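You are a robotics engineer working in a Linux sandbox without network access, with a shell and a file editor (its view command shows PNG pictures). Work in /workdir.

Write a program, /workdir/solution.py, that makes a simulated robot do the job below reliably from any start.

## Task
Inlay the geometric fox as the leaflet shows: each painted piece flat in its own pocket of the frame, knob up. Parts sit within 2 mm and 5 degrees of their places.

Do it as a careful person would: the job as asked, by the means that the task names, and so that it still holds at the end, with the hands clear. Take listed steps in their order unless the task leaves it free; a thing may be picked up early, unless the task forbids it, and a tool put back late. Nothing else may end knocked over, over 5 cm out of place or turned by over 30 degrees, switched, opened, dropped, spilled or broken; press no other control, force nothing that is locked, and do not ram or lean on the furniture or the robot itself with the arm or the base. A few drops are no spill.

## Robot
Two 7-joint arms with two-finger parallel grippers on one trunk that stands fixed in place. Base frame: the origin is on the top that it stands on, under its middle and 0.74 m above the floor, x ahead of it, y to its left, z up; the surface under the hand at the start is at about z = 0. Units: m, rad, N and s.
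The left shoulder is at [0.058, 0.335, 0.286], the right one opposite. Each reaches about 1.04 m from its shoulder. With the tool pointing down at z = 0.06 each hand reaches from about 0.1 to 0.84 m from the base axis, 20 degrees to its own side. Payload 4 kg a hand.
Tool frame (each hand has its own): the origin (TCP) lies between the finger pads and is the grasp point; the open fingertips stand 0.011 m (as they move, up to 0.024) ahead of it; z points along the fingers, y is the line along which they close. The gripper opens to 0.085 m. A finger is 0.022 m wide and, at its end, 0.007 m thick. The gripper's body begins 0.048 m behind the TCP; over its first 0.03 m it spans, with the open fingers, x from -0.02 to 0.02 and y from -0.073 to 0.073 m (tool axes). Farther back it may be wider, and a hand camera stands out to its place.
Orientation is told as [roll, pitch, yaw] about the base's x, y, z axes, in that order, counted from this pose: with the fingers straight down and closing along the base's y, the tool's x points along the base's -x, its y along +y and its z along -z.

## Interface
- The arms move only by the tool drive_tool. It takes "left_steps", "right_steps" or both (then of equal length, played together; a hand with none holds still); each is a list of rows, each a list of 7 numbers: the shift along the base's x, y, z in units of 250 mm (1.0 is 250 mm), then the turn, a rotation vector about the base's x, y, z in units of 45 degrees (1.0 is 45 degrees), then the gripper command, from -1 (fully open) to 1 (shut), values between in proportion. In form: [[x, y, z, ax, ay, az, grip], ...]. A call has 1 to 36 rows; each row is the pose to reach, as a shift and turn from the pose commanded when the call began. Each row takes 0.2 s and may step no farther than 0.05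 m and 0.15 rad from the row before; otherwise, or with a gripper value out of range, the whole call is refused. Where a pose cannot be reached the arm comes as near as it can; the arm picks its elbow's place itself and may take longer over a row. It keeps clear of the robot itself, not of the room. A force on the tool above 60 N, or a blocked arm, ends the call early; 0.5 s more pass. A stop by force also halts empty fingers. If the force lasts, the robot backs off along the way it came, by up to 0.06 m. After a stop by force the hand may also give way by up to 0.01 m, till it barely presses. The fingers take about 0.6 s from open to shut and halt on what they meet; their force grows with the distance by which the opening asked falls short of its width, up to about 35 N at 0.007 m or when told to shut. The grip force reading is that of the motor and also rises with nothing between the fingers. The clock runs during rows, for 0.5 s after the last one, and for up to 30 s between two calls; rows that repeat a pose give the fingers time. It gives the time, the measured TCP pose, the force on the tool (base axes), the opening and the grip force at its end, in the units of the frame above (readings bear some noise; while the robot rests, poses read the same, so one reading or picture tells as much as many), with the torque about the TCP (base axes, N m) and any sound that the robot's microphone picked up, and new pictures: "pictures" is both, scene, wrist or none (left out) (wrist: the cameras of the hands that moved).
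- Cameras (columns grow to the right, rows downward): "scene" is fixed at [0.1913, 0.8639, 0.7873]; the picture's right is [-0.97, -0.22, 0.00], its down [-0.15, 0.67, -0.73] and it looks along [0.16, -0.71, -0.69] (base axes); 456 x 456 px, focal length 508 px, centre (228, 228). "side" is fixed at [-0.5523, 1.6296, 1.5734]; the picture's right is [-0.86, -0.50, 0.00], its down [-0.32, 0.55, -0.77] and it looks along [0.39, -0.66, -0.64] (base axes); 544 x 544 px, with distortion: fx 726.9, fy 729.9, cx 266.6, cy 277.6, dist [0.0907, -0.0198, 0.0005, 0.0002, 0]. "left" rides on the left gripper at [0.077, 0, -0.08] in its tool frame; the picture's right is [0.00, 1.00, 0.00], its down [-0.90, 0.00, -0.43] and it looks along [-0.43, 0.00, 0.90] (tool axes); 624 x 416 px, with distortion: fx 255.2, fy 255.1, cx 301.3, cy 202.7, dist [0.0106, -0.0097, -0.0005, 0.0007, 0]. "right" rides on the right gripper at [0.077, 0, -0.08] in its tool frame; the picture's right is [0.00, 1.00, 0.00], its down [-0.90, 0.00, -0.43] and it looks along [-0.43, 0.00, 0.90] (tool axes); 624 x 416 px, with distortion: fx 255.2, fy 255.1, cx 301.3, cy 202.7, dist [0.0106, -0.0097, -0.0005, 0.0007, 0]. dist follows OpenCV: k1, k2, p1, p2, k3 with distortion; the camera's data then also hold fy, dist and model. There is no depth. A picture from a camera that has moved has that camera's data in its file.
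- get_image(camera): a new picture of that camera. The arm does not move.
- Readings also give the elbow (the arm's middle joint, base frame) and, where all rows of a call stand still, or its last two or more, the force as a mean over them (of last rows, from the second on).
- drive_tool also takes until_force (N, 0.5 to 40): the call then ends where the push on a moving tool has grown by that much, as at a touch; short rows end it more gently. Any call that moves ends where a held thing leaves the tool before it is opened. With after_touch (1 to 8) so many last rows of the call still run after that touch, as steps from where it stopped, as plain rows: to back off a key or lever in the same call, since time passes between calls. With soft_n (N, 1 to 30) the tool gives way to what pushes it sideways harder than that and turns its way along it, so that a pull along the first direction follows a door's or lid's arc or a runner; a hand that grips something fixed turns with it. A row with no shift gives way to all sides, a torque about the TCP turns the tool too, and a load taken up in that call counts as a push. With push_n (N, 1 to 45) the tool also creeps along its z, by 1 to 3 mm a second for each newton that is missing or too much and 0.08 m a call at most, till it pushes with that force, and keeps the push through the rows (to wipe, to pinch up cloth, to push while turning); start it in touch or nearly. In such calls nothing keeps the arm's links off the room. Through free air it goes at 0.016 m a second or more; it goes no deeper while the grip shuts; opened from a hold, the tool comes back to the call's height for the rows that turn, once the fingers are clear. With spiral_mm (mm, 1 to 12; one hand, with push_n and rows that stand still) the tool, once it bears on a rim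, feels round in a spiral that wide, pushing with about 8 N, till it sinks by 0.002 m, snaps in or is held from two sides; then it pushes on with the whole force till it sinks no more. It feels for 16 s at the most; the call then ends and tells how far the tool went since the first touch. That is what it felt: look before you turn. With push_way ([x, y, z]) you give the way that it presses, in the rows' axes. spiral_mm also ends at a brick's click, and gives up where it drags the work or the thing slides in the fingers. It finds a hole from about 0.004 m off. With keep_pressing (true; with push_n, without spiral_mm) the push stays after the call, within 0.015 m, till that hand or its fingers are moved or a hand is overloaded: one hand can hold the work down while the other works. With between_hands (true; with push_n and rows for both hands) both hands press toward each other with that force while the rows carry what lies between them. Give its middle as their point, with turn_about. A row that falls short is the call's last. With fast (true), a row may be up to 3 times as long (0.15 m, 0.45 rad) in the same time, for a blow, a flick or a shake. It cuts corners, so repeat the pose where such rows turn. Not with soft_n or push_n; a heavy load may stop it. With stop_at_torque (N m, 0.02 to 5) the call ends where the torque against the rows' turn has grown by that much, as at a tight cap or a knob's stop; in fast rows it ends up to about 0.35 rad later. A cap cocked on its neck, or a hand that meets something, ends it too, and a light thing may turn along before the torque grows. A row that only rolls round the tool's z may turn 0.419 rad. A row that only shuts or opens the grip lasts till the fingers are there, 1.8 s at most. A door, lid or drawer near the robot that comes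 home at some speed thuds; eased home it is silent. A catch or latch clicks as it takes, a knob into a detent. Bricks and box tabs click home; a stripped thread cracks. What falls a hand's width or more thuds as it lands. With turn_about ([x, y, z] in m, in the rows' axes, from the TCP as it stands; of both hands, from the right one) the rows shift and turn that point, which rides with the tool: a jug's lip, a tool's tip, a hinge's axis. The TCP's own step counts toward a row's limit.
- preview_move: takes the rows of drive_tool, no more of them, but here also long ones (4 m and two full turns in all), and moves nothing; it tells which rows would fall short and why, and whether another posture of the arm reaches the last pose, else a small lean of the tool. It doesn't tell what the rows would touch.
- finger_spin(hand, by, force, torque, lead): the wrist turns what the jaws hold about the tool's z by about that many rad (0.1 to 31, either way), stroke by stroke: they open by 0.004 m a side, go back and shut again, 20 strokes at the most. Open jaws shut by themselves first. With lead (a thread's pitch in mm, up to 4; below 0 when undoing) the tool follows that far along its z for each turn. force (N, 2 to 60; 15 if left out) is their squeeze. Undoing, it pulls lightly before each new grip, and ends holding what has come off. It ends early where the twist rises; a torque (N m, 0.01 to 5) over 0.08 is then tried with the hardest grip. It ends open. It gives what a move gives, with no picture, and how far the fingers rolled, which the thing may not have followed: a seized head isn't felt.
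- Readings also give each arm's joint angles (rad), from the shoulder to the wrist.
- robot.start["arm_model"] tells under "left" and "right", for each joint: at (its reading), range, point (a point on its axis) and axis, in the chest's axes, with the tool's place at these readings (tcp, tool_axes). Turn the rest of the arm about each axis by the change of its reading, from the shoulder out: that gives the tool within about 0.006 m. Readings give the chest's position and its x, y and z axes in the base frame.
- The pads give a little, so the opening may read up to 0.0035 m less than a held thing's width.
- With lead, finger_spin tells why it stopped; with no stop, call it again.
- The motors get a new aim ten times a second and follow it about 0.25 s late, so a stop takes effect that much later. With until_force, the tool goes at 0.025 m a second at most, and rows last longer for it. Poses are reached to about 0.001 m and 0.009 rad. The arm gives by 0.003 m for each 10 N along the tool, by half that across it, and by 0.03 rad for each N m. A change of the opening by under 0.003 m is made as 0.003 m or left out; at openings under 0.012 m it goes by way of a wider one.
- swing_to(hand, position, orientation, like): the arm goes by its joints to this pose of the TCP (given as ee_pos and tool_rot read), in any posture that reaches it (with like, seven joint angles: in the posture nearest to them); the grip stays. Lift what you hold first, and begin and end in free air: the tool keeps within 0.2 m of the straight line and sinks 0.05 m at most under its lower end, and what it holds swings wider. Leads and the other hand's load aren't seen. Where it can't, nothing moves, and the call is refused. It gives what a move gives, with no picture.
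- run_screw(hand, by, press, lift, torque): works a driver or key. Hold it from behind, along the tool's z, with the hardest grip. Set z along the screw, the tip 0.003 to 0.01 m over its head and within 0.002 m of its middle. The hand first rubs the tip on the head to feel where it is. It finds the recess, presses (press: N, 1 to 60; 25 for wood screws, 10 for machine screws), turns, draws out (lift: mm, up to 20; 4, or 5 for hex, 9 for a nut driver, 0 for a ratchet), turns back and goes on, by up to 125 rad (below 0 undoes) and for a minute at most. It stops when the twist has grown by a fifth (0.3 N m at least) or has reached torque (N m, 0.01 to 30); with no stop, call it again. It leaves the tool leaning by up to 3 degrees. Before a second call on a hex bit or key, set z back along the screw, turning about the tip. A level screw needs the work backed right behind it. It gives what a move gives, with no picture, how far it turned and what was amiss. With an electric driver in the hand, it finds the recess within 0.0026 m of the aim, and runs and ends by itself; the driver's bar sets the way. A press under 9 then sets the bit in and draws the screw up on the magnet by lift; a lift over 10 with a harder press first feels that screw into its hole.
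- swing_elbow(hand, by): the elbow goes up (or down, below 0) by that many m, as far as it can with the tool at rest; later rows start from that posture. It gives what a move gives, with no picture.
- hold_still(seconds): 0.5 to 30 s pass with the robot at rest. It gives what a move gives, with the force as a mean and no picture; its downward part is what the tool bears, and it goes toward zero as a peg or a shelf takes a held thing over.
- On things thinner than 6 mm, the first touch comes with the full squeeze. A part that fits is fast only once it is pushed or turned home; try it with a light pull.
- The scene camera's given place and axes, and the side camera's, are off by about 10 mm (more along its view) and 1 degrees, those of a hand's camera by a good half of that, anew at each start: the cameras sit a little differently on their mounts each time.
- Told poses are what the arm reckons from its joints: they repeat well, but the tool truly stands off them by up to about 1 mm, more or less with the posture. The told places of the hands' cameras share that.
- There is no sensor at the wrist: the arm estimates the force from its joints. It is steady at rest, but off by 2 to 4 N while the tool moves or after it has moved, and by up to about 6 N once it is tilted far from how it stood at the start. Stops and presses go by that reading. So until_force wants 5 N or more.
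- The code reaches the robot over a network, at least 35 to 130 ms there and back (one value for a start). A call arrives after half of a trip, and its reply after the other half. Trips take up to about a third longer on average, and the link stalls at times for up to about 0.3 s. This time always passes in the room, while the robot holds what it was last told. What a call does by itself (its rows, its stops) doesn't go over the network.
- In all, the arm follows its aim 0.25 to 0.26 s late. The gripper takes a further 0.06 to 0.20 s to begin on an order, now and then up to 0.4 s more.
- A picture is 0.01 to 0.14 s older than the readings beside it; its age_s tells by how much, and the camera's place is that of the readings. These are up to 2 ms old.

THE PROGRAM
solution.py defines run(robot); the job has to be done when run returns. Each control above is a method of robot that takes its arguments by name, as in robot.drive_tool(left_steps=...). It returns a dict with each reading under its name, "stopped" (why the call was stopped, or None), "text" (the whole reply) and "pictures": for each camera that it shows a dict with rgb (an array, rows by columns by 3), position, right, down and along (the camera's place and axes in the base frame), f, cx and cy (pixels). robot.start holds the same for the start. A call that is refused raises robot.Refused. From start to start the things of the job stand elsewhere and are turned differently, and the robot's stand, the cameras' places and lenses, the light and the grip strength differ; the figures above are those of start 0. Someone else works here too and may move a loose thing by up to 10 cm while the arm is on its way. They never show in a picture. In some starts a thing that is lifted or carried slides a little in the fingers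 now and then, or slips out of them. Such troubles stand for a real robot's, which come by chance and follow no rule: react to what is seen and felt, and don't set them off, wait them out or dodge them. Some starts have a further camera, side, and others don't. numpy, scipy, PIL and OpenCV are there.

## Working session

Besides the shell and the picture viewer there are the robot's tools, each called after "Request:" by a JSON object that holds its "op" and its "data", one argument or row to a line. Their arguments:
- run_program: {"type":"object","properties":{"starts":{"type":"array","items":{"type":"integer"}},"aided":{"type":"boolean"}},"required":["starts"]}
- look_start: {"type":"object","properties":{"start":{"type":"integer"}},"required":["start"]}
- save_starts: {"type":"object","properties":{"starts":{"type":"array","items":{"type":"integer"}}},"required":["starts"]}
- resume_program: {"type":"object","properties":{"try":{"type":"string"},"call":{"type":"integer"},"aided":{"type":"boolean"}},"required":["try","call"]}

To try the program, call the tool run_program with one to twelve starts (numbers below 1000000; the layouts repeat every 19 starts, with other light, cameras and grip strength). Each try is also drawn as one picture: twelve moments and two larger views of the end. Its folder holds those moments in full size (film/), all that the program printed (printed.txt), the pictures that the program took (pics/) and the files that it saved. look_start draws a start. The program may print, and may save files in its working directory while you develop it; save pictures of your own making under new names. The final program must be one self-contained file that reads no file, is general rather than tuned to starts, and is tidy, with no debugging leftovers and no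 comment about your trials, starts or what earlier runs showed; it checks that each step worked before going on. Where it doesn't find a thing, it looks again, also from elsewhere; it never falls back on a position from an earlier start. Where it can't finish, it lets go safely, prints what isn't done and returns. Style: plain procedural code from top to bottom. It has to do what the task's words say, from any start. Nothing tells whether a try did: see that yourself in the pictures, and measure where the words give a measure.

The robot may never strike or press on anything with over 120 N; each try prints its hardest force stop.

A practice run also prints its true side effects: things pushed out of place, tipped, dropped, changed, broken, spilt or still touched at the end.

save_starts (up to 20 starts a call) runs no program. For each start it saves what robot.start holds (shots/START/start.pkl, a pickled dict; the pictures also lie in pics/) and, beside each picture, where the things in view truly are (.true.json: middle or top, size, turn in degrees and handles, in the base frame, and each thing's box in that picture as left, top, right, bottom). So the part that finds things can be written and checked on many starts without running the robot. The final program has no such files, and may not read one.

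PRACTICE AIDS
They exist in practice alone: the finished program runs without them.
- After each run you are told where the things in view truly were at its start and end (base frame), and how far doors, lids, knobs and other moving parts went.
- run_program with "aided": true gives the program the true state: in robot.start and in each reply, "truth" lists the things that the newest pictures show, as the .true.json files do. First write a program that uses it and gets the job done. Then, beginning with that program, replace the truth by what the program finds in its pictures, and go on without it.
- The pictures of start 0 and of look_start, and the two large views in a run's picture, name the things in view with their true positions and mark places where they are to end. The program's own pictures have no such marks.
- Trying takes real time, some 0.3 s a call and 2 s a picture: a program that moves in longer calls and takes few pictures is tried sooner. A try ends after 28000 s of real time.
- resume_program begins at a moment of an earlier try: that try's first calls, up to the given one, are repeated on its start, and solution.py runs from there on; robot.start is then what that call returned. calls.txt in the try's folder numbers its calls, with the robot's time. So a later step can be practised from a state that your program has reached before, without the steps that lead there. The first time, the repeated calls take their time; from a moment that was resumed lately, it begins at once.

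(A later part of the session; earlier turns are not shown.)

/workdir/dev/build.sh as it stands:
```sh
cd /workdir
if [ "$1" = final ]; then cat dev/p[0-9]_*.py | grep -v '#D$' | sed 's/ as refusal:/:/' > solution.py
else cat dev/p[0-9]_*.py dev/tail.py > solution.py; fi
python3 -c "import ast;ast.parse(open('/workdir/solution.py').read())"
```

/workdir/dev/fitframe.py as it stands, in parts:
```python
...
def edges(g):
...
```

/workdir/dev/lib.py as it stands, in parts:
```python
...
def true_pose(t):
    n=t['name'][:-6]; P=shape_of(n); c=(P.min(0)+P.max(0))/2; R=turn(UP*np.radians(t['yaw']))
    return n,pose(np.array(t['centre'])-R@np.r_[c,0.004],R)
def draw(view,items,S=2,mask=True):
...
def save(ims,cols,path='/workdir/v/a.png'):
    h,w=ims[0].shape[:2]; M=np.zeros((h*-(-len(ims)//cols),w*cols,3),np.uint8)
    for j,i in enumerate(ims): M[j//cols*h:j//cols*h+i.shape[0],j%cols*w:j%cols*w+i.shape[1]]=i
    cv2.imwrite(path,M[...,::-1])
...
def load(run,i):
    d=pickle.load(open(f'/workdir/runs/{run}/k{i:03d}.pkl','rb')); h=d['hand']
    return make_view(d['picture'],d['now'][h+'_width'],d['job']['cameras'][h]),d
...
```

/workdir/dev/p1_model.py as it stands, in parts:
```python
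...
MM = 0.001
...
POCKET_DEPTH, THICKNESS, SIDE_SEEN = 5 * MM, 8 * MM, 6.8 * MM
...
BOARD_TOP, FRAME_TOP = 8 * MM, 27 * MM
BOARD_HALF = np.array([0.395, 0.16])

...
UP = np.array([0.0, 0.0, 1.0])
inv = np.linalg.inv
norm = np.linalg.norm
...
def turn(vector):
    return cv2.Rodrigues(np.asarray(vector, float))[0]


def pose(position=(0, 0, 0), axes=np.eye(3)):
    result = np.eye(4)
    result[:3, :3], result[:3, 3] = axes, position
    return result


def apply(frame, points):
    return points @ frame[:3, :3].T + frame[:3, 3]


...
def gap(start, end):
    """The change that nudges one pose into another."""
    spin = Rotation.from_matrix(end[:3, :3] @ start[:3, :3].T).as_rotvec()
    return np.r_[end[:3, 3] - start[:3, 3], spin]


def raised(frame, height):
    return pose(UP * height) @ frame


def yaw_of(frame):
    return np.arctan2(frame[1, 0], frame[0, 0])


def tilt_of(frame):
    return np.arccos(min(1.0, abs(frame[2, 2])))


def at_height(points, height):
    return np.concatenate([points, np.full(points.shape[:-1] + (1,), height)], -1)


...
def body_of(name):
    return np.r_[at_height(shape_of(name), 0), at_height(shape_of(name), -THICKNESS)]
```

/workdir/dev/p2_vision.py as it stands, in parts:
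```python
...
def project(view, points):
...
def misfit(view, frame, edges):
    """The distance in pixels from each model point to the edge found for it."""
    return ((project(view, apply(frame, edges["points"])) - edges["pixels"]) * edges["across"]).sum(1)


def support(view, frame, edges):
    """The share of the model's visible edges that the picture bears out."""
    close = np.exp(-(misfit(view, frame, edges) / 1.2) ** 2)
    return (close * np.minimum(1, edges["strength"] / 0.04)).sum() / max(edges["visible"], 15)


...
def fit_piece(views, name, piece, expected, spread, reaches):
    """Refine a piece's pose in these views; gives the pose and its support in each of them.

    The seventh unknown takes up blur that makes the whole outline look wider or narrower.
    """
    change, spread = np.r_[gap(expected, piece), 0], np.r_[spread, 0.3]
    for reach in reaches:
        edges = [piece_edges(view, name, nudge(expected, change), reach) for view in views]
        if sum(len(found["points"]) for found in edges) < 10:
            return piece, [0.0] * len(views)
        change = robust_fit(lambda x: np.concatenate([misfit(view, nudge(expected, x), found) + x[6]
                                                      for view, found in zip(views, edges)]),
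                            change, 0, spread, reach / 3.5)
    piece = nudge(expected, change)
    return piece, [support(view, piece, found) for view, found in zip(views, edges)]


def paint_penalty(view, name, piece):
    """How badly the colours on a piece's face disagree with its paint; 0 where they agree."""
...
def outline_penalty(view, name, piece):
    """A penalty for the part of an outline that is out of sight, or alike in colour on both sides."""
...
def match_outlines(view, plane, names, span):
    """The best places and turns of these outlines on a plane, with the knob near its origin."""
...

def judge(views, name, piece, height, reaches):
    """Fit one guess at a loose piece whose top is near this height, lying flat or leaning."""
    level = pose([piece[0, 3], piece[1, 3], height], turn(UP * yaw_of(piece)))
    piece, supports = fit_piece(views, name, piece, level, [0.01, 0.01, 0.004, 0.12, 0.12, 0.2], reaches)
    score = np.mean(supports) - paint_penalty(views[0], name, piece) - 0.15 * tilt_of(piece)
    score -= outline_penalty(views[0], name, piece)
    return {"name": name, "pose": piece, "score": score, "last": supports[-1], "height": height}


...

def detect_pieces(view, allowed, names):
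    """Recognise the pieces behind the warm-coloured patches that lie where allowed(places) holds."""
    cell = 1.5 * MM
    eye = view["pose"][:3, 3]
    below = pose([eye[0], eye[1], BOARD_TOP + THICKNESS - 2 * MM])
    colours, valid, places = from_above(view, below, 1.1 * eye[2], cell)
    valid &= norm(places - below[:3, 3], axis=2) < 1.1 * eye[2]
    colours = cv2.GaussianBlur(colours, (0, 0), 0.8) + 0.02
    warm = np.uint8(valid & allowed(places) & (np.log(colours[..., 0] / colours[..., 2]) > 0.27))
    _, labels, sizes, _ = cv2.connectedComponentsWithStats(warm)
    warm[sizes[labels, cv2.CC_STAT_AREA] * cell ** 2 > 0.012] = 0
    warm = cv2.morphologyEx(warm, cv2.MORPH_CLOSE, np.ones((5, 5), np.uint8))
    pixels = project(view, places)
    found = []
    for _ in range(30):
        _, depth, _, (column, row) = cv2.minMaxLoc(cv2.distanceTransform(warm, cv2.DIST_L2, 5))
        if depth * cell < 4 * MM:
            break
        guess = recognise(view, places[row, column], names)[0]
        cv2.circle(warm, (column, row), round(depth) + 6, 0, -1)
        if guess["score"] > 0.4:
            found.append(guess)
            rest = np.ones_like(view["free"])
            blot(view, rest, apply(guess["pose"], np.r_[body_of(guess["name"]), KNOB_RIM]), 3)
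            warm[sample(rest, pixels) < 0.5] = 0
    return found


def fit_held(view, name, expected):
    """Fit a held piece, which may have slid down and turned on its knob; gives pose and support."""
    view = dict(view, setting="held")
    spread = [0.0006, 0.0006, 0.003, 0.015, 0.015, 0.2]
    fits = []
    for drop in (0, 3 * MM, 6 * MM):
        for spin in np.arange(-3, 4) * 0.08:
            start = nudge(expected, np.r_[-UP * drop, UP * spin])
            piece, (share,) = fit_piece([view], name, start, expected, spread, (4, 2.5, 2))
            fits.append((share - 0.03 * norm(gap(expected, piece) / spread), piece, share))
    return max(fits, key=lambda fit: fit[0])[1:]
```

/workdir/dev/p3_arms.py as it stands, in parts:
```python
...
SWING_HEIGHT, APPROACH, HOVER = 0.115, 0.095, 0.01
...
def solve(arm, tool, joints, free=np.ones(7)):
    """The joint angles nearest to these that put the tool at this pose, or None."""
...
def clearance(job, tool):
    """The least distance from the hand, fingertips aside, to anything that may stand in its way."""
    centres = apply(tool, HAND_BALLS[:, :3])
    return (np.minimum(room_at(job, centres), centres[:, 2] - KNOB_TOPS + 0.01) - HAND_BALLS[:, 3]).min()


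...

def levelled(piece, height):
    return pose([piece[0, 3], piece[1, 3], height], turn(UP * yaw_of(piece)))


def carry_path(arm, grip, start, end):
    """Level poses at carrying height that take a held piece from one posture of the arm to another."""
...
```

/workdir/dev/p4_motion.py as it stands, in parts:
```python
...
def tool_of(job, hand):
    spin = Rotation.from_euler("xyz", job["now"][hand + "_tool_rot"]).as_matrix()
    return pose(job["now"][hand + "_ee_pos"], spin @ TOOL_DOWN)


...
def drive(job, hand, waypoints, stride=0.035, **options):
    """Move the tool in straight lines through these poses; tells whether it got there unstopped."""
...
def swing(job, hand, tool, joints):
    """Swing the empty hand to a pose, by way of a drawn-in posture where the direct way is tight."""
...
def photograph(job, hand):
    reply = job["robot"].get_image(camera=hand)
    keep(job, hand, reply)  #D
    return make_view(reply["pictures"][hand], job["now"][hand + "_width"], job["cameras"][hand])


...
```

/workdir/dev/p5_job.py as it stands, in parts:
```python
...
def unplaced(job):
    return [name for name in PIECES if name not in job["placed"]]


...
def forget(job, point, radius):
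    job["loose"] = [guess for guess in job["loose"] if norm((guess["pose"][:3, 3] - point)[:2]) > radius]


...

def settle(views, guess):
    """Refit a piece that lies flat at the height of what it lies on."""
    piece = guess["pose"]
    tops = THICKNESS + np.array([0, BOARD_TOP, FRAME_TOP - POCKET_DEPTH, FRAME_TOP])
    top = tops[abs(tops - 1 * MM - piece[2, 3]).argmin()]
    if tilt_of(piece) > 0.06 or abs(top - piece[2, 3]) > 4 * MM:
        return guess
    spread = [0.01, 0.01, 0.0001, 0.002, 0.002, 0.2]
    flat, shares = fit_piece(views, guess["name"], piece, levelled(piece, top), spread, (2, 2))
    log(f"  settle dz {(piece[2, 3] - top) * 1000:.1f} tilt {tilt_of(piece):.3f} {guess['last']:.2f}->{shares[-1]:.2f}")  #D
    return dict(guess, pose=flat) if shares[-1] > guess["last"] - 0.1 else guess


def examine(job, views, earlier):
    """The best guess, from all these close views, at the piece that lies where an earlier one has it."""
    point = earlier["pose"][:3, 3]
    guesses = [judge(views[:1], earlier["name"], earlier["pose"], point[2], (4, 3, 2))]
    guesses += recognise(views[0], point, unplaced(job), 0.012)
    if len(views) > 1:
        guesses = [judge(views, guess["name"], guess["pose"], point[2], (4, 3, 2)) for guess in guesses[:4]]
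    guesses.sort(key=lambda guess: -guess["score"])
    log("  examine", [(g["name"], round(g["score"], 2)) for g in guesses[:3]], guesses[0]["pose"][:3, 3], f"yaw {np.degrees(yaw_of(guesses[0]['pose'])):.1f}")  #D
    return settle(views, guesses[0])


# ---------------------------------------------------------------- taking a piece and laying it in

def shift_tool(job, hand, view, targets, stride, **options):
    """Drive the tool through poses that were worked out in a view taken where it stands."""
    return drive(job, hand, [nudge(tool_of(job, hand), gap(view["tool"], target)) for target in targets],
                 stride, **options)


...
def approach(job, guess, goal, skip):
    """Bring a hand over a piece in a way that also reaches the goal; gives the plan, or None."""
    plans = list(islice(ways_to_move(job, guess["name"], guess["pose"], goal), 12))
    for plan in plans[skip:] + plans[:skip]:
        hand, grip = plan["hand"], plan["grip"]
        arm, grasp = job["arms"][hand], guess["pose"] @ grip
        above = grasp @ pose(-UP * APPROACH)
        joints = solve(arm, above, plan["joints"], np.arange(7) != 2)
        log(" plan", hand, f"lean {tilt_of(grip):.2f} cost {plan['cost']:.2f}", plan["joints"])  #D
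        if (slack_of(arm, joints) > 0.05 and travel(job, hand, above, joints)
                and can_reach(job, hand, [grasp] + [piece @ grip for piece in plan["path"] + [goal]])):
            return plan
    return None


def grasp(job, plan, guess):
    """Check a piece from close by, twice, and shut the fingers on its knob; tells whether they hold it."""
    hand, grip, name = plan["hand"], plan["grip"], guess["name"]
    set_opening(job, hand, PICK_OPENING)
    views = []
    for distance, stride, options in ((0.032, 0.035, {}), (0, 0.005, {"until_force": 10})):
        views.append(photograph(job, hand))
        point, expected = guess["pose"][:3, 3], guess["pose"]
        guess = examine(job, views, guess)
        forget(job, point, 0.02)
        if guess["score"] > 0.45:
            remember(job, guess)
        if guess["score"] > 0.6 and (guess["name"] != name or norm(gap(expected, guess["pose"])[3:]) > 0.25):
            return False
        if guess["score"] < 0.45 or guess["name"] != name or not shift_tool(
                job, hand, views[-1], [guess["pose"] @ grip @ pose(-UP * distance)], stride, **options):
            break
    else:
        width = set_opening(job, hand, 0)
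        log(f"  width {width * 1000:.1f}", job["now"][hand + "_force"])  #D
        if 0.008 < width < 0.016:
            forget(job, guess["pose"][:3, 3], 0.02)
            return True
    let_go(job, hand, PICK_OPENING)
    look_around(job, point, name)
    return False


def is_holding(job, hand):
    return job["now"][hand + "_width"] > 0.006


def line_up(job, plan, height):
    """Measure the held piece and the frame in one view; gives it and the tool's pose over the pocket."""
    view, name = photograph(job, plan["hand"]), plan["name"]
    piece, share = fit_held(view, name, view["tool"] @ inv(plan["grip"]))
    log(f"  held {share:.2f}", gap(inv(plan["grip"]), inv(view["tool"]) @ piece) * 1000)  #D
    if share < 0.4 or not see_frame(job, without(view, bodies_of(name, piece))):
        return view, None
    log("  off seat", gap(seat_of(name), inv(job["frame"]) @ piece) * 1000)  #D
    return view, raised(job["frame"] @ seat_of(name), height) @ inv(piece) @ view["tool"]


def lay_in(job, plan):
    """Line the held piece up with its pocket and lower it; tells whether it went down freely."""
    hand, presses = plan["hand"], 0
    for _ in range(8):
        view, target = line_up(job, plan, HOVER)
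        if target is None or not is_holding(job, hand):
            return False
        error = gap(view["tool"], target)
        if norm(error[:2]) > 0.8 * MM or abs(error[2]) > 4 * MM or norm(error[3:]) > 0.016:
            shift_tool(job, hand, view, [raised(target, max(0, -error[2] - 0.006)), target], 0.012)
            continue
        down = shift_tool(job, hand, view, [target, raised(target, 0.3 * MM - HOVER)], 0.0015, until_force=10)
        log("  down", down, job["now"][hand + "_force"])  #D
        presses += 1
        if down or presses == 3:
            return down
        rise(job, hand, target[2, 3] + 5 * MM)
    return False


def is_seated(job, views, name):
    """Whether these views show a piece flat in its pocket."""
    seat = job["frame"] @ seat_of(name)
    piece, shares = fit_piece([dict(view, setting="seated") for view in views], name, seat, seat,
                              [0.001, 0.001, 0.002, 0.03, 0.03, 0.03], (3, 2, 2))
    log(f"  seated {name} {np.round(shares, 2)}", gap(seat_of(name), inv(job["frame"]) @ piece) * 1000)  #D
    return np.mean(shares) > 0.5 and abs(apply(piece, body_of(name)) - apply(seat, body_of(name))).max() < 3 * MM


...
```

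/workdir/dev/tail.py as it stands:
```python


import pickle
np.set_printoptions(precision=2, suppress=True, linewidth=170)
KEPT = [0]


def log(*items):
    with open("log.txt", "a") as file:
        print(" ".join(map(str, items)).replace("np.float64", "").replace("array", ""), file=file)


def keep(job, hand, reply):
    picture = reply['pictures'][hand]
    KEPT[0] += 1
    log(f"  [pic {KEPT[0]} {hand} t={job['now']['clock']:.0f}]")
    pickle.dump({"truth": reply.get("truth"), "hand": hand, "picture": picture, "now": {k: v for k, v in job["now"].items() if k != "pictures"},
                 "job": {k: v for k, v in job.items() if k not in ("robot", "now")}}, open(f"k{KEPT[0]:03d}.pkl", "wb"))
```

View /workdir/runs/009_start10/film.png

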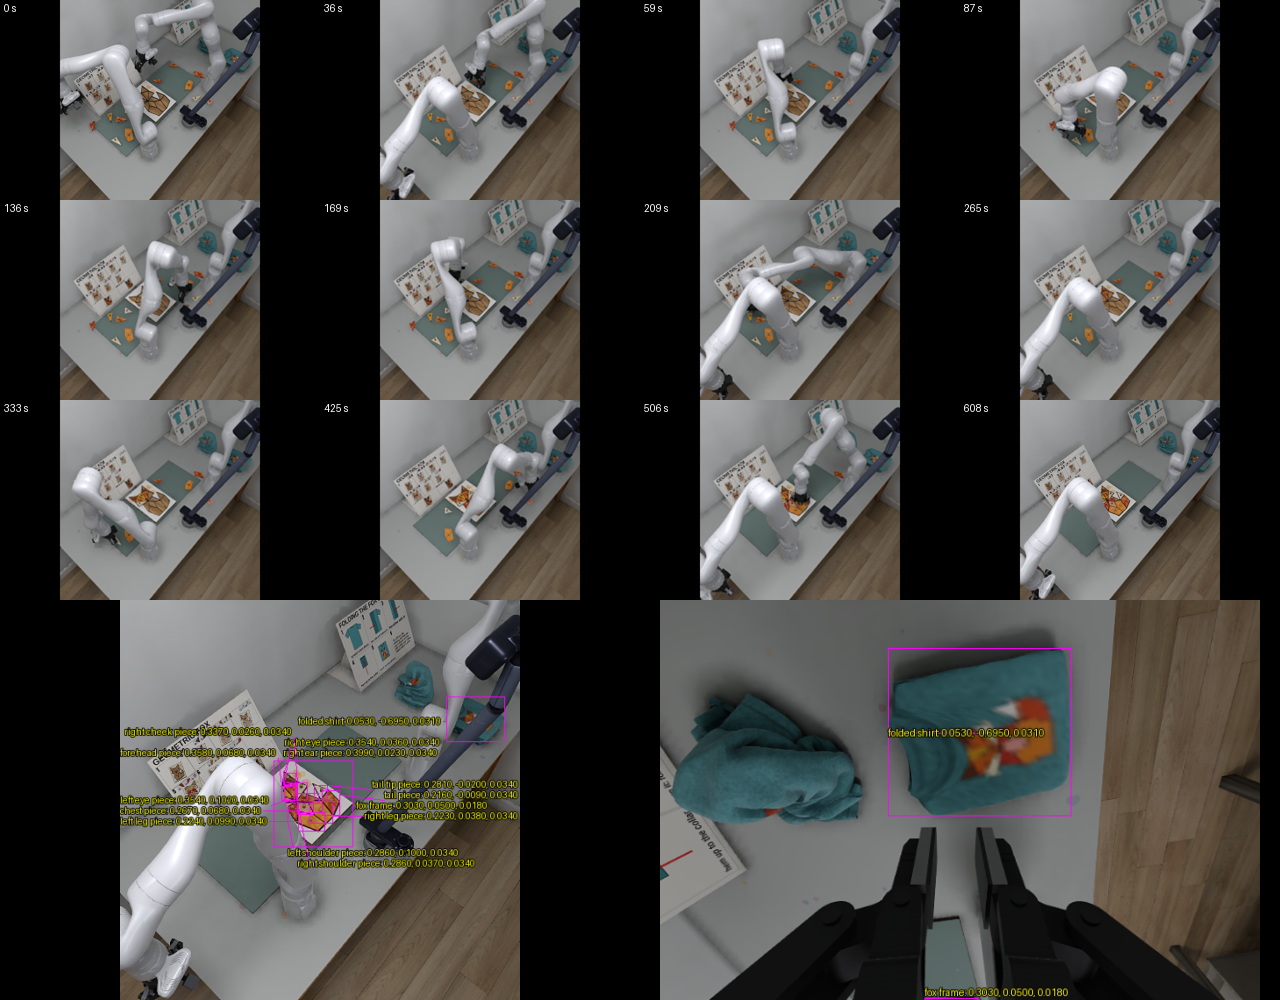

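```bash
cd /workdir; sed -n '/^== left ear/,/^== right ear/p' runs/009_start13/log.txt | cut -c1-160 | head -50; python3 -c "
exec(open('dev/lib.py').read())
ims=[]
for i in [22,23,24,26,27,28,29,32]:
    v,d=load('009_start10',i); J=load('009_start10',min(i+1,23))[1]['job']
    v['image']*=1.3
    it=[(g['name'],g['pose'],'') for g in J['loose'] if g['name']=='left ear'] if i<24 else []
    for n,p,_ in it: print(p,tilt_of(p))
    print([ (t['centre'],t['yaw'],t['tilt']) for t in d['truth'] if t['name']=='left ear piece'])
    ims.append(draw(v,it,2.4,False)[int(130*2.4):int(330*2.4),int(230*2.4):int(390*2.4)])
save(ims,4)"
```

```text
== left ear 1 127.5
 plan left lean 0.00 cost 0.57 [1.3  0.79 0.   1.61 0.01 0.73 1.41]
  [pic 22 left t=133]
  examine [('left ear', (0.89)), ('left ear', (0.89)), ('right ear', (0.75))] [ 0.2  -0.16  0.01] yaw 24.8
  settle dz -1.2 tilt 0.006 0.89->0.89
  [pic 23 left t=134]
  examine [('left ear', (0.85)), ('left ear', (0.85)), ('right ear', (0.67))] [ 0.2  -0.16  0.02] yaw 24.7
  settle dz -0.3 tilt 0.014 0.82->0.81
  width 12.1 [-0.3, -0.5, -1.4]
  [pic 24 left t=150]
  held 0.70 [-0.18 -0.28 -0.18  0.48  0.61 12.55]
  frame 0.88 [ 0.21  0.28  0.39 -1.73 -0.28 -0.05]
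  off seat [  1.39   0.23  36.55  -2.61  -3.07 -13.68]
  [pic 25 left t=152]
  held 0.80 [-0.08 -0.03 -0.51 -0.8   2.23  3.64]
  frame 0.83 [-0.31  0.09 -0.29  0.78 -0.12 -0.62]
  off seat [ 0.04  0.33 10.4  -0.58 -2.01 12.41]
drive ended None [ 0.16  0.27 -4.8  -2.99  1.39  2.58] [-0.3, 1.5, 6.7]
  down False [-0.3, 1.5, 6.7]
drive ended None [ 0.   0.2  4.5 -2.   2.   0. ] [0.4, 1.5, -3.4]
  [pic 26 left t=156]
  held 0.78 [-0.05 -0.09 -0.69 -0.46  0.98  5.16]
  frame 0.84 [ 0.09  0.    0.26 -0.16  0.02  0.05]
  off seat [ 0.36 -0.09 10.85  1.19  3.14 -3.39]
drive ended stopped in row 9 (left hand): the force on the tool changed by as much as was asked; the commanded pose now lies on the row's line, as far along as 
  down False [0.4, 0.7, -1.6]
  [pic 27 left t=159]
  held 0.78 [-0.19  0.   -0.23  0.3  -0.23  3.99]
  frame 0.86 [ 0.01  0.13 -0.14 -0.15  0.06  0.71]
  off seat [ 0.57 -0.14 15.21  0.24  2.45 -2.26]
  [pic 28 left t=161]
  held 0.83 [-0.09 -0.04 -0.5   0.28  0.52  2.88]
  frame 0.83 [-0.19 -0.17  0.08  0.33 -0.12 -1.06]
  off seat [-0.31 -0.47 10.09  0.22  2.82 -0.5 ]
drive ended None [-0.22 -0.64 -4.09 -0.81  2.23 -1.51] [-4.2, 2.1, 6.8]
  down False [-4.2, 2.1, 6.8]
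  [pic 29 left t=166]
  frame 0.90 [ 0.35 -0.23 -0.2  -1.83  0.26  0.8 ]
  seated left ear [0.96] [ -0.02  -0.22  -0.56   1.31 -10.57  -5.1 ]
== right ear 2 166.5
[[-0.343 -0.937 -0.066  0.208]
 [ 0.936 -0.347  0.065  0.352]
 [-0.084 -0.04   0.996  0.013]
 [ 0.     0.     0.     1.   ]] 0.09326477518143197
[[ 0.98  -0.196 -0.047  0.09 ]
 [ 0.199  0.978  0.066 -0.078]
 [ 0.033 -0.074  0.997  0.015]
 [ 0.     0.     0.     1.   ]] 0.08147240610733618
[([0.091, -0.075, 0.012], 10.0, 0)]
[[-0.343 -0.937 -0.066  0.208]
 [ 0.936 -0.347  0.065  0.352]
 [-0.084 -0.04   0.996  0.013]
 [ 0.     0.     0.     1.   ]] 0.09326477518143197
[[ 0.98  -0.196 -0.047  0.09 ]
 [ 0.199  0.978  0.066 -0.078]
 [ 0.033 -0.074  0.997  0.015]
 [ 0.     0.     0.     1.   ]] 0.08147240610733618
[([0.091, -0.075, 0.012], 10.0, 0)]
[([0.399, 0.114, 0.067], -92.0, 3)]
[([0.399, 0.116, 0.042], -91.0, 3)]
[([0.399, 0.114, 0.047], -91.0, 8)]
[([0.399, 0.117, 0.05], -91.0, 8)]
[([0.398, 0.116, 0.042], -98.0, 8)]
[([0.399, 0.114, 0.036], -94.0, 8)]
```

View /workdir/v/a.png

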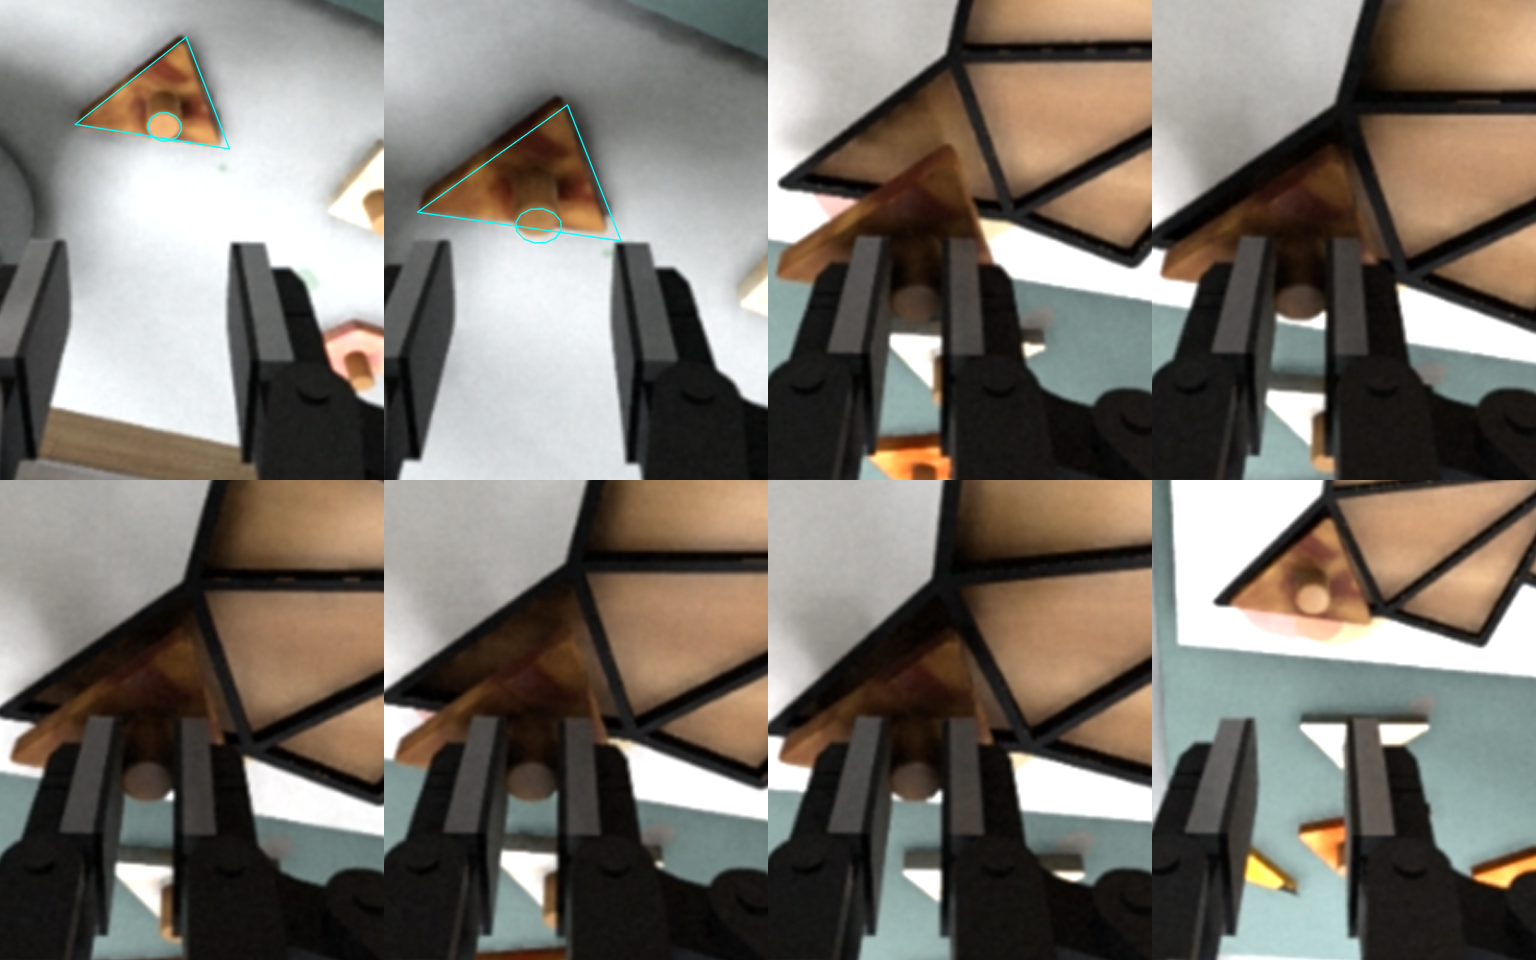

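```bash
cd /workdir; python3 - <<'E'
p='/workdir/dev/p2_vision.py'; s=open(p).read()
a=s.index("def judge("); b=s.index("def detect_pieces")
s=s[:a]+'''def reaches_for(view, piece):
    """How far, in pixels, the rounds of a fit look for edges."""
    scale = view["focal"][0] * MM / norm(view["pose"][:3, 3] - piece[:3, 3])
    return [max(2, round(scale * mm)) for mm in (4.5, 3.5, 2.5, 1.5, 1)]


def judge(views, name, piece):
    """Fit a guess at a loose piece on each level near it, lying flat and leaning; gives the best."""
    eye, guesses = views[0]["pose"][:3, 3], []
    tops = LEVELS[abs(LEVELS + THICKNESS - piece[2, 3]) < 0.012] + THICKNESS
    trials = [(top, True) for top in tops] + [(top + 3 * MM, False) for top in tops] + [(piece[2, 3], False)]
    for top, flat in trials:
        start = pose(eye + (piece[:3, 3] - eye) * (top - eye[2]) / (piece[2, 3] - eye[2]), piece[:3, :3])
        level = levelled(start, top)
        spread = [0.01, 0.01, 0.0001, 0.002, 0.002, 0.2] if flat else [0.01, 0.01, 0.004, 0.2, 0.2, 0.2]
        fitted, shares = fit_piece(views, name, level if flat else start, level, spread, reaches_for(views[-1], start))
        hovering = abs(apply(fitted, body_of(name))[:, 2].min() - LEVELS).min()
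        score = (np.mean(shares) - paint_penalty(views[0], name, fitted) - outline_penalty(views[0], name, fitted)
                 - (0 if flat else 0.06 + 25 * max(0, hovering - 1.5 * MM)))
        guesses.append({"name": name, "pose": fitted, "score": score, "flat": flat})
    return max(guesses, key=lambda guess: guess["score"])


def recognise(view, point, names, span=0.018, count=5):
    """The guesses, best first, at which piece has its knob near this point and how it lies."""
    guesses = [judge([view], name, piece) for name, piece in match_outlines(view, pose(point), names, span)[:count]]
    return sorted(guesses, key=lambda guess: -guess["score"])


'''+s[b:]
s=s.replace("BOARD_TOP + THICKNESS - 2 * MM])","BOARD_TOP + THICKNESS - 3 * MM])")
s=s.replace("spread = [0.0006, 0.0006, 0.003, 0.015, 0.015, 0.2]","spread = [0.0005, 0.0005, 0.003, 0.015, 0.015, 0.2]")
open(p,'w').write(s)

p='/workdir/dev/p3_arms.py'; s=open(p).read()
lv='''def levelled(piece, height):
    return pose([piece[0, 3], piece[1, 3], height], turn(UP * yaw_of(piece)))


'''
s=s.replace(lv,''); open(p,'w').write(s)
p='/workdir/dev/p1_model.py'; s=open(p).read()
s=s.replace("def at_height(",lv+"def at_height(")
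s=s.replace("BOARD_HALF =","LEVELS = np.array([0, BOARD_TOP, FRAME_TOP - POCKET_DEPTH, FRAME_TOP, FRAME_TOP - POCKET_DEPTH + THICKNESS])\nBOARD_HALF =")
open(p,'w').write(s)

p='/workdir/dev/p5_job.py'; s=open(p).read()
a=s.index("def settle"); b=s.index("# ---------------------------------------------------------------- taking")
s=s[:a]+'''def examine(job, views, earlier):
    """The best guess, from all these close views, at the piece that lies where an earlier one has it."""
    guesses = [earlier] + recognise(views[0], earlier["pose"][:3, 3], unplaced(job), 0.012)
    guesses = sorted((judge(views, guess["name"], guess["pose"]) for guess in guesses), key=lambda guess: -guess["score"])
    log("  examine", [(g["name"], round(g["score"], 2), g["flat"]) for g in guesses[:4]], guesses[0]["pose"][:3, 3] * 1000, f"yaw {np.degrees(yaw_of(guesses[0]['pose'])):.1f} tilt {np.degrees(tilt_of(guesses[0]['pose'])):.1f}")  #D
    return guesses[0]


'''+s[b:]
s=s.replace('''        above = grasp @ pose(-UP * APPROACH)
        joints = solve(arm, above, plan["joints"], np.arange(7) != 2)
''','''        above = grasp @ pose([-0.045, 0, -APPROACH - 0.005])
        if clearance(job, above) < 0.008:
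            above = grasp @ pose([0, 0, -APPROACH - 0.02])
        joints = solve(arm, above, plan["joints"], np.arange(7) != 2)
''')
s=s.replace('''            forget(job, guess["pose"][:3, 3], 0.02)
            return True
''','''            forget(job, guess["pose"][:3, 3], 0.02)
            view = photograph(job, hand)
            spread = [0.001, 0.001, 0.0003, 0.005, 0.005, 0.05] if guess["flat"] else [0.001] * 3 + [0.03] * 3
            piece, (share,) = fit_piece([dict(view, setting="held")], name, guess["pose"], guess["pose"], spread, (3, 2, 2))
            log(f"  grasped {share:.2f}", gap(inv(grip), inv(view["tool"]) @ guess["pose"]) * 1000, gap(inv(grip), inv(view["tool"]) @ piece) * 1000)  #D
            plan["held"] = inv(view["tool"]) @ piece if share > 0.6 else inv(grip)
            return True
''')
s=s.replace('''view["tool"] @ inv(plan["grip"]))
    log(f"  held {share:.2f}", gap(inv(plan["grip"]),''','''view["tool"] @ plan["held"])
    log(f"  held {share:.2f}", gap(plan["held"],''')
a=s.index("def lay_in"); b=s.index("def is_seated")
s=s[:a]+'''def lay_in(job, plan):
    """Line the held piece up with its pocket and lower it; tells whether it went down freely."""
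    hand = plan["hand"]
    for attempt in range(6):
        view, target = line_up(job, plan, HOVER)
        if target is None or not is_holding(job, hand):
            return False
        error = gap(view["tool"], target)
        if attempt == 5 or (norm(error[:2]) < 0.7 * MM and abs(error[2]) < 4 * MM and norm(error[3:]) < 0.014):
            break
        shift_tool(job, hand, view, [raised(target, max(0, -error[2] - 0.006)), target], 0.012)
    bottom = tool_of(job, hand)[2, 3] + error[2] + 0.3 * MM - HOVER
    shift_tool(job, hand, view, [target, raised(target, 0.3 * MM - HOVER)], 0.0015, until_force=8)
    short = tool_of(job, hand)[2, 3] - bottom
    log(f"  down {short * 1000:.1f}", job["now"][hand + "_force"])  #D
    if short > 1.5 * MM and not job["now"]["stopped"]:
        drive(job, hand, [raised(tool_of(job, hand), short - 1 * MM)])
    return short < 2 * MM


'''+s[b:]
s=s.replace("return np.mean(shares) > 0.5 and abs(apply(piece, body_of(name)) - apply(seat, body_of(name))).max() < 3 * MM","return np.mean(shares) > 0.75 and abs(apply(piece, body_of(name)) - apply(seat, body_of(name))).max() < 2.2 * MM")
open(p,'w').write(s)
E
cat > dev/t3.py <<'E'
exec(open('/workdir/dev/lib.py').read())
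import re,sys,time
log=lambda *a:0
for run in sys.argv[1:]:
    L=open(f'runs/{run}/log.txt').read()
    for m in re.finditer(r'== (\D+) \d.*\n(?: plan.*\n|swing.*\n|preview.*\n)+  \[pic (\d+).*\n(?:  (?:examine|settle).*\n)+  \[pic (\d+)',L):
        n,i=m[1],int(m[2]); v0,d=load(run,i); v1,d1=load(run,i+1); J=d['job']
        g=max([g for g in J['loose'] if g['name']==n],key=lambda g:g['score']); t0=time.time()
        t=[t for t in d['truth'] if t['name']==n+' piece']
        g1=examine(J,[v0],g); g2=examine(J,[v0,v1],g1)
        if not t: print(run,i,n,'no truth'); continue
        t=t[0]; P=true_pose(t)[1]
        print(run,i,n,'true tilt',t['tilt'],*[f"| {g['name'] if g['name']!=n else ''} {g['score']:.2f} tilt {np.degrees(tilt_of(g['pose'])):.0f} {(gap(P,g['pose'])[[0,1,2,5]]*[1e3,1e3,1e3,57]).round(1)}" for g in (g1,g2)],round(time.time()-t0,1))
E
python3 dev/t3.py 009_start10 009_start13; sh dev/build.sh
```

```text
009_start10 22 left ear true tilt 0 |  0.85 tilt 0 [-0.6  0.6 -0.  -0.7] |  0.86 tilt 0 [-0.5  0.6 -0.  -0.7] 1.5
009_start10 33 right ear true tilt 13 |  0.82 tilt 13 [ 1.   1.7 -0.4  0.9] |  0.84 tilt 13 [ 1.2  1.4 -1.1  0.9] 1.5
009_start10 38 left eye true tilt 0 |  0.91 tilt 0 [-0.2  0.3 -0.   0.3] |  0.89 tilt 0 [-0.1  0.2 -0.   0.4] 1.6
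009_start10 43 right eye true tilt 0 |  0.96 tilt 0 [-0.9 -0.3 -0.   0.5] |  0.94 tilt 0 [-0.9 -0.1 -0.   0.4] 1.6
009_start10 48 forehead true tilt 0 |  0.89 tilt 0 [-3.   1.6 -0.   0.2] |  0.89 tilt 0 [-3.1  1.6 -0.  -0. ] 1.5
009_start10 53 left cheek true tilt 0 |  0.87 tilt 0 [-0.3 -0.7 -0.  -0.7] |  0.85 tilt 0 [ 0.1 -0.8 -0.  -0.7] 1.5
009_start10 58 right cheek true tilt 0 |  0.96 tilt 0 [-1.8  1.1  0.  -0.3] |  0.92 tilt 0 [-1.8  1.1  0.  -0.2] 1.5
009_start10 64 left shoulder true tilt 0 |  0.98 tilt 0 [-2.2  0.8 -0.  -0.3] |  0.96 tilt 0 [-2.1  0.7 -0.  -0.3] 1.5
009_start10 69 right shoulder true tilt 0 |  0.88 tilt 1 [-2.1  1.5 -5.7 -0.1] |  0.81 tilt 1 [-0.9  1.1 -2.7 -0.3] 1.7
009_start10 74 chest true tilt 0 |  0.96 tilt 0 [-0.1  0.2 -0.  -0.8] |  0.89 tilt 0 [-0.1 -0.1  0.  -0.7] 1.4
009_start10 79 left leg true tilt 0 |  0.97 tilt 0 [-1.   0.3 -0.  -0.6] |  0.91 tilt 0 [-0.9  0.5 -0.  -0.6] 1.7
009_start10 84 right leg true tilt 0 |  0.92 tilt 0 [ 1.2 -0.1 -0.   0.2] |  0.88 tilt 0 [ 1.2 -0.4 -0.   0.1] 1.7
009_start10 89 tail tip true tilt 0 |  0.94 tilt 0 [-0.2 -1.   0.  -0. ] |  0.92 tilt 0 [-0.1 -1.1 -0.   0. ] 1.5
009_start10 94 tail true tilt 0 |  0.92 tilt 0 [-1.2  0.8 -0.  -0.7] |  0.88 tilt 0 [-1.4  0.8 -0.  -0.6] 1.0
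009_start13 22 left ear true tilt 0 |  0.89 tilt 0 [ 0.9  0.3 -0.  -0.1] |  0.84 tilt 0 [ 1.   0.2 -0.  -0. ] 1.4
009_start13 30 right ear true tilt 0 |  0.97 tilt 0 [-0.6  1.3 -0.   0.4] |  0.92 tilt 0 [-0.5  1.3 -0.   0.6] 1.5
009_start13 35 left eye true tilt 0 |  0.94 tilt 0 [-0.8  1.1 -0.   0.7] |  0.91 tilt 0 [-0.8  1.2  0.   0.7] 1.5
009_start13 41 right eye true tilt 0 |  0.96 tilt 0 [-0.3  1.  -0.  -0.1] |  0.91 tilt 0 [-0.2  1.   0.  -0.2] 1.5
009_start13 46 forehead true tilt 0 |  0.91 tilt 0 [ 3.2 -0.1 -0.  -0.6] |  0.89 tilt 0 [ 3.1  0.  -0.  -0.6] 1.5
009_start13 51 left cheek true tilt 11 |  0.88 tilt 11 [-0.5 -0.9  3.2 -0.3] |  0.83 tilt 11 [-0.7 -1.2  2.8 -0.5] 1.5
009_start13 57 right cheek true tilt 0 |  0.94 tilt 0 [-1.6  1.3 -0.   0.2] |  0.91 tilt 0 [-1.5  1.2  0.   0.3] 1.4
009_start13 62 left shoulder true tilt 0 |  0.96 tilt 0 [ 1.2 -0.1 -0.  -0.6] |  0.89 tilt 0 [ 1.   0.2 -0.  -0.5] 1.5
009_start13 65 left shoulder true tilt 0 |  0.97 tilt 0 [ 1.2 -0.2 -0.  -0.9] |  0.93 tilt 0 [ 1.2 -0.1 -0.  -0.8] 1.5
009_start13 71 right shoulder true tilt 0 |  0.89 tilt 0 [-1.3  3.4 -8.  -0.3] |  0.86 tilt 0 [ 0.1  0.3 -0.  -0. ] 1.5
009_start13 76 chest true tilt 0 |  0.90 tilt 0 [ 0.7  0.5 -0.   0.4] |  0.90 tilt 0 [ 0.7  0.3 -0.   0.5] 1.5
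009_start13 81 left leg true tilt 0 |  0.91 tilt 0 [-0.  -0.5  0.  -0.3] |  0.92 tilt 0 [ 0.2 -0.6  0.  -0.3] 1.8
009_start13 87 right leg true tilt 0 |  0.95 tilt 0 [-0.6 -0.3 -0.   0.6] |  0.93 tilt 0 [-0.5 -0.3 -0.   0.5] 1.8
009_start13 92 tail tip true tilt 0 |  0.94 tilt 0 [ 0.6  0.8 -0.   0.6] |  0.91 tilt 0 [ 0.8  1.  -0.   0.6] 1.6
009_start13 97 tail true tilt 0 |  0.93 tilt 0 [ 0.9 -0.2 -0.  -0. ] |  0.90 tilt 0 [ 1.  -0.1  0.  -0.1] 1.1
```

```bash
cd /workdir; cat > /tmp/t.py <<'E'
exec(open('/workdir/dev/lib.py').read())
ims=[]
for run,i,n in [('009_start10',69,'right shoulder'),('009_start13',71,'right shoulder'),('009_start13',62,'left shoulder')]:
  for j in (0,1):
    v,d=load(run,i+j); t=[t for t in d['truth'] if t['name']==n+' piece'][0]; P=true_pose(t)[1]; P[2,3]=.016
    f,s=fit_piece([v],n,P,P,[0.01, 0.01, 0.0001, 0.002, 0.002, 0.2],(4,3,2,2)); print(s,paint_penalty(v,n,f),outline_penalty(v,n,f))
    c=project(v,f[:3,3]).astype(int); S=4
    ims.append(draw(v,[(n,f,'')],S,False)[(c[1]-60)*S:(c[1]+60)*S,(c[0]-65)*S:(c[0]+65)*S])
save(ims[::2]+ims[1::2],3)
E
python3 /tmp/t.py
```

```text
[np.float64(0.8991781856258063)] 0.03225752758239837 0.0
[np.float64(0.8988759856737277)] 0.06601293804709277 0.0
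[np.float64(0.891660856991584)] 0.018478514009609526 0.0
[np.float64(0.8942001129043265)] 0.03328879432322235 0.0
[np.float64(0.9649247308624522)] 0.0031467606970955703 0.0
[np.float64(0.9228041725413979)] 0.0096558411633771 0.0
```

View /workdir/v/a.png

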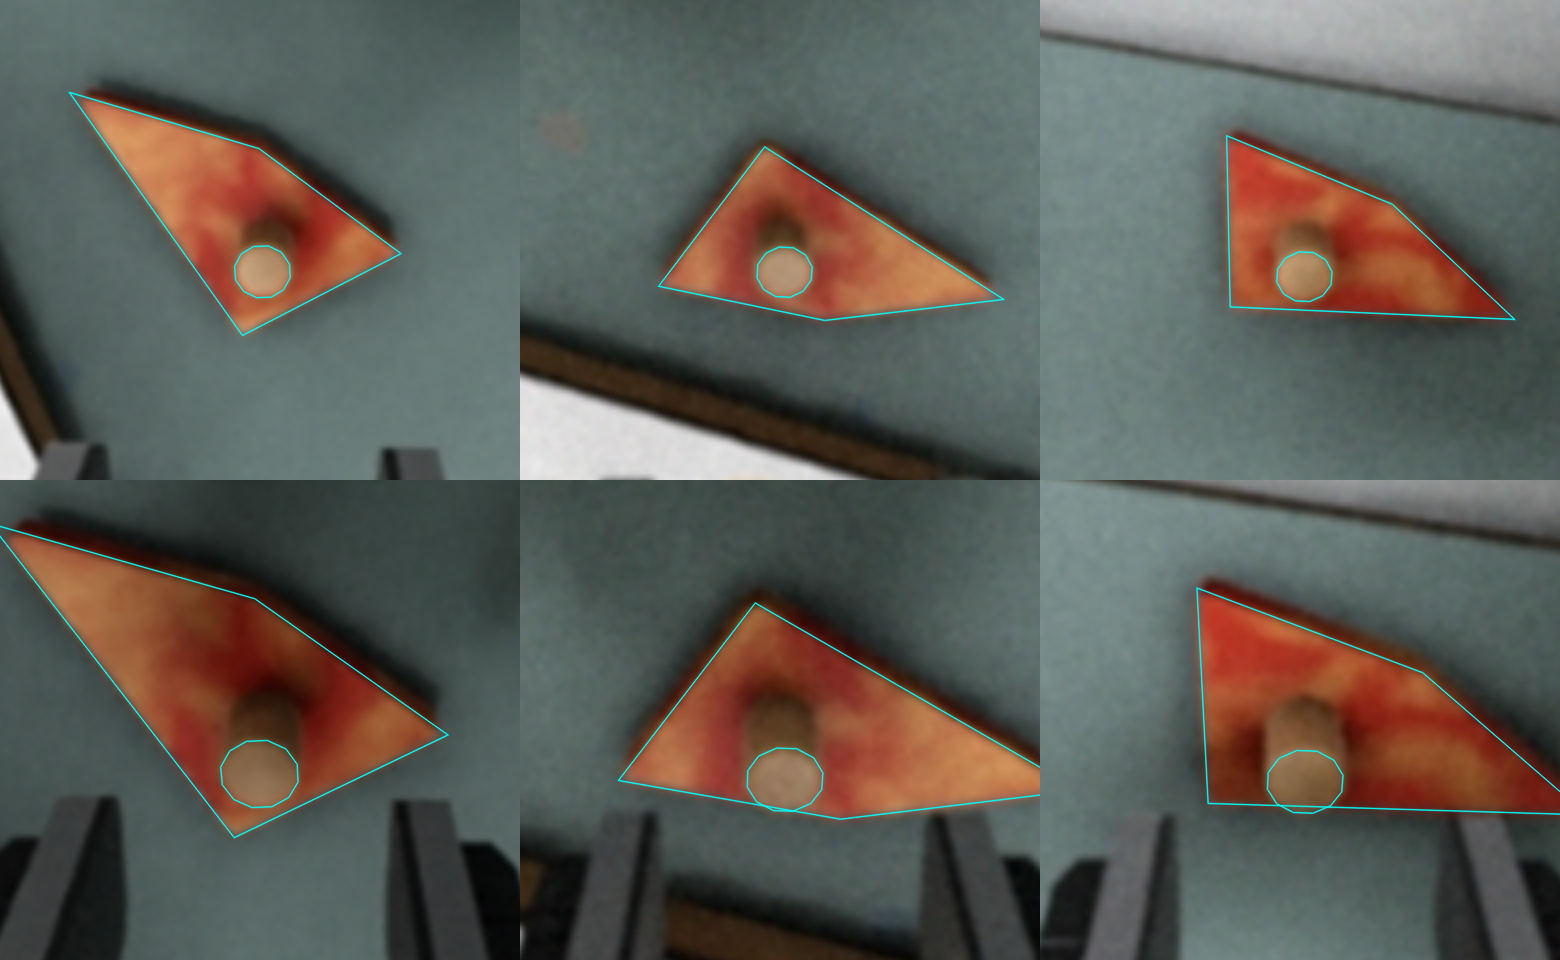

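```bash
cd /workdir; python3 - <<'E'
p='/workdir/dev/p2_vision.py'; s=open(p).read()
s=s.replace("def support(view, frame, edges):","def support(view, frame, edges, bias=0.0):").replace("close = np.exp(-(misfit(view, frame, edges) / 1.2) ** 2)","close = np.exp(-((misfit(view, frame, edges) + bias) / 1.2) ** 2)")
s=s.replace("return piece, [support(view, piece, found) for view, found in zip(views, edges)]","bias = np.clip(change[6], -0.4, 0.4)\n    return piece, [support(view, piece, found, bias) for view, found in zip(views, edges)]")
open(p,'w').write(s)
E
python3 dev/t3.py 009_start10 | cut -c1-150; sh dev/build.sh
cat > dev/res.py <<'E'
import sys,re,glob,pickle,numpy as np
for run in sorted(sum((glob.glob(f'/workdir/runs/{a}*') for a in sys.argv[1:]),[])):
    L=open(run+'/log.txt').read()
    f=lambda r:np.array([float(x) for x in re.findall(r,L)])
    print(run.split('/')[-1],'goes',L.count('\n=='),'down',f(r'down (\S+)').round(1).tolist(),'held min',f(r'held (0\S+)').min(),'seated',np.sort(f(r'seated \D+\[(\S+?)\]'))[:3],'frame min',f(r'  frame (\S+)').min())
    for l in L.split('\n'):
        if re.search('ended|refused|preview|on frame|no free|stopped|!!',l): print('     ',l[:170])
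E
```

```text
009_start10 22 left ear true tilt 0 |  0.88 tilt 0 [-0.6  0.6 -0.  -0.7] |  0.89 tilt 0 [-0.5  0.6 -0.  -0.7] 1.5
009_start10 33 right ear true tilt 13 |  0.83 tilt 13 [ 1.   1.7 -0.4  0.9] |  0.84 tilt 13 [ 1.2  1.4 -1.1  0.9] 1.5
009_start10 38 left eye true tilt 0 |  0.95 tilt 0 [-0.2  0.3 -0.   0.3] |  0.91 tilt 0 [-0.1  0.2 -0.   0.4] 1.6
009_start10 43 right eye true tilt 0 |  0.97 tilt 0 [-0.9 -0.3 -0.   0.5] |  0.94 tilt 0 [-0.9 -0.1 -0.   0.4] 1.6
009_start10 48 forehead true tilt 0 |  0.91 tilt 0 [-1.5  3.9 -8.   0.3] |  0.89 tilt 0 [-3.1  1.6 -0.  -0. ] 1.6
009_start10 53 left cheek true tilt 0 |  0.94 tilt 0 [-0.3 -0.7 -0.  -0.7] |  0.86 tilt 0 [ 0.1 -0.8 -0.  -0.7] 1.5
009_start10 58 right cheek true tilt 0 |  0.96 tilt 0 [-1.8  1.1  0.  -0.3] |  0.92 tilt 0 [-1.8  1.1  0.  -0.2] 1.5
009_start10 64 left shoulder true tilt 0 |  0.99 tilt 0 [-2.2  0.8 -0.  -0.3] |  0.96 tilt 0 [-2.1  0.7 -0.  -0.3] 1.4
009_start10 69 right shoulder true tilt 0 |  0.93 tilt 0 [-0.2  0.7 -0.  -0.1] |  0.84 tilt 0 [ 0.3  0.5 -0.  -0.2] 1.5
009_start10 74 chest true tilt 0 |  0.96 tilt 0 [-0.1  0.2 -0.  -0.8] |  0.90 tilt 0 [-0.1 -0.1  0.  -0.7] 1.5
009_start10 79 left leg true tilt 0 |  0.97 tilt 0 [-1.   0.3 -0.  -0.6] |  0.92 tilt 0 [-0.9  0.5 -0.  -0.6] 1.6
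009_start10 84 right leg true tilt 0 |  0.94 tilt 0 [ 1.2 -0.1 -0.   0.2] |  0.91 tilt 0 [ 1.2 -0.4 -0.   0.1] 1.8
009_start10 89 tail tip true tilt 0 |  0.94 tilt 0 [-0.2 -1.   0.  -0. ] |  0.92 tilt 0 [-0.1 -1.1 -0.   0. ] 1.6
009_start10 94 tail true tilt 0 |  0.93 tilt 0 [-1.2  0.8 -0.  -0.7] |  0.88 tilt 0 [-1.4  0.8 -0.  -0.6] 1.2
```

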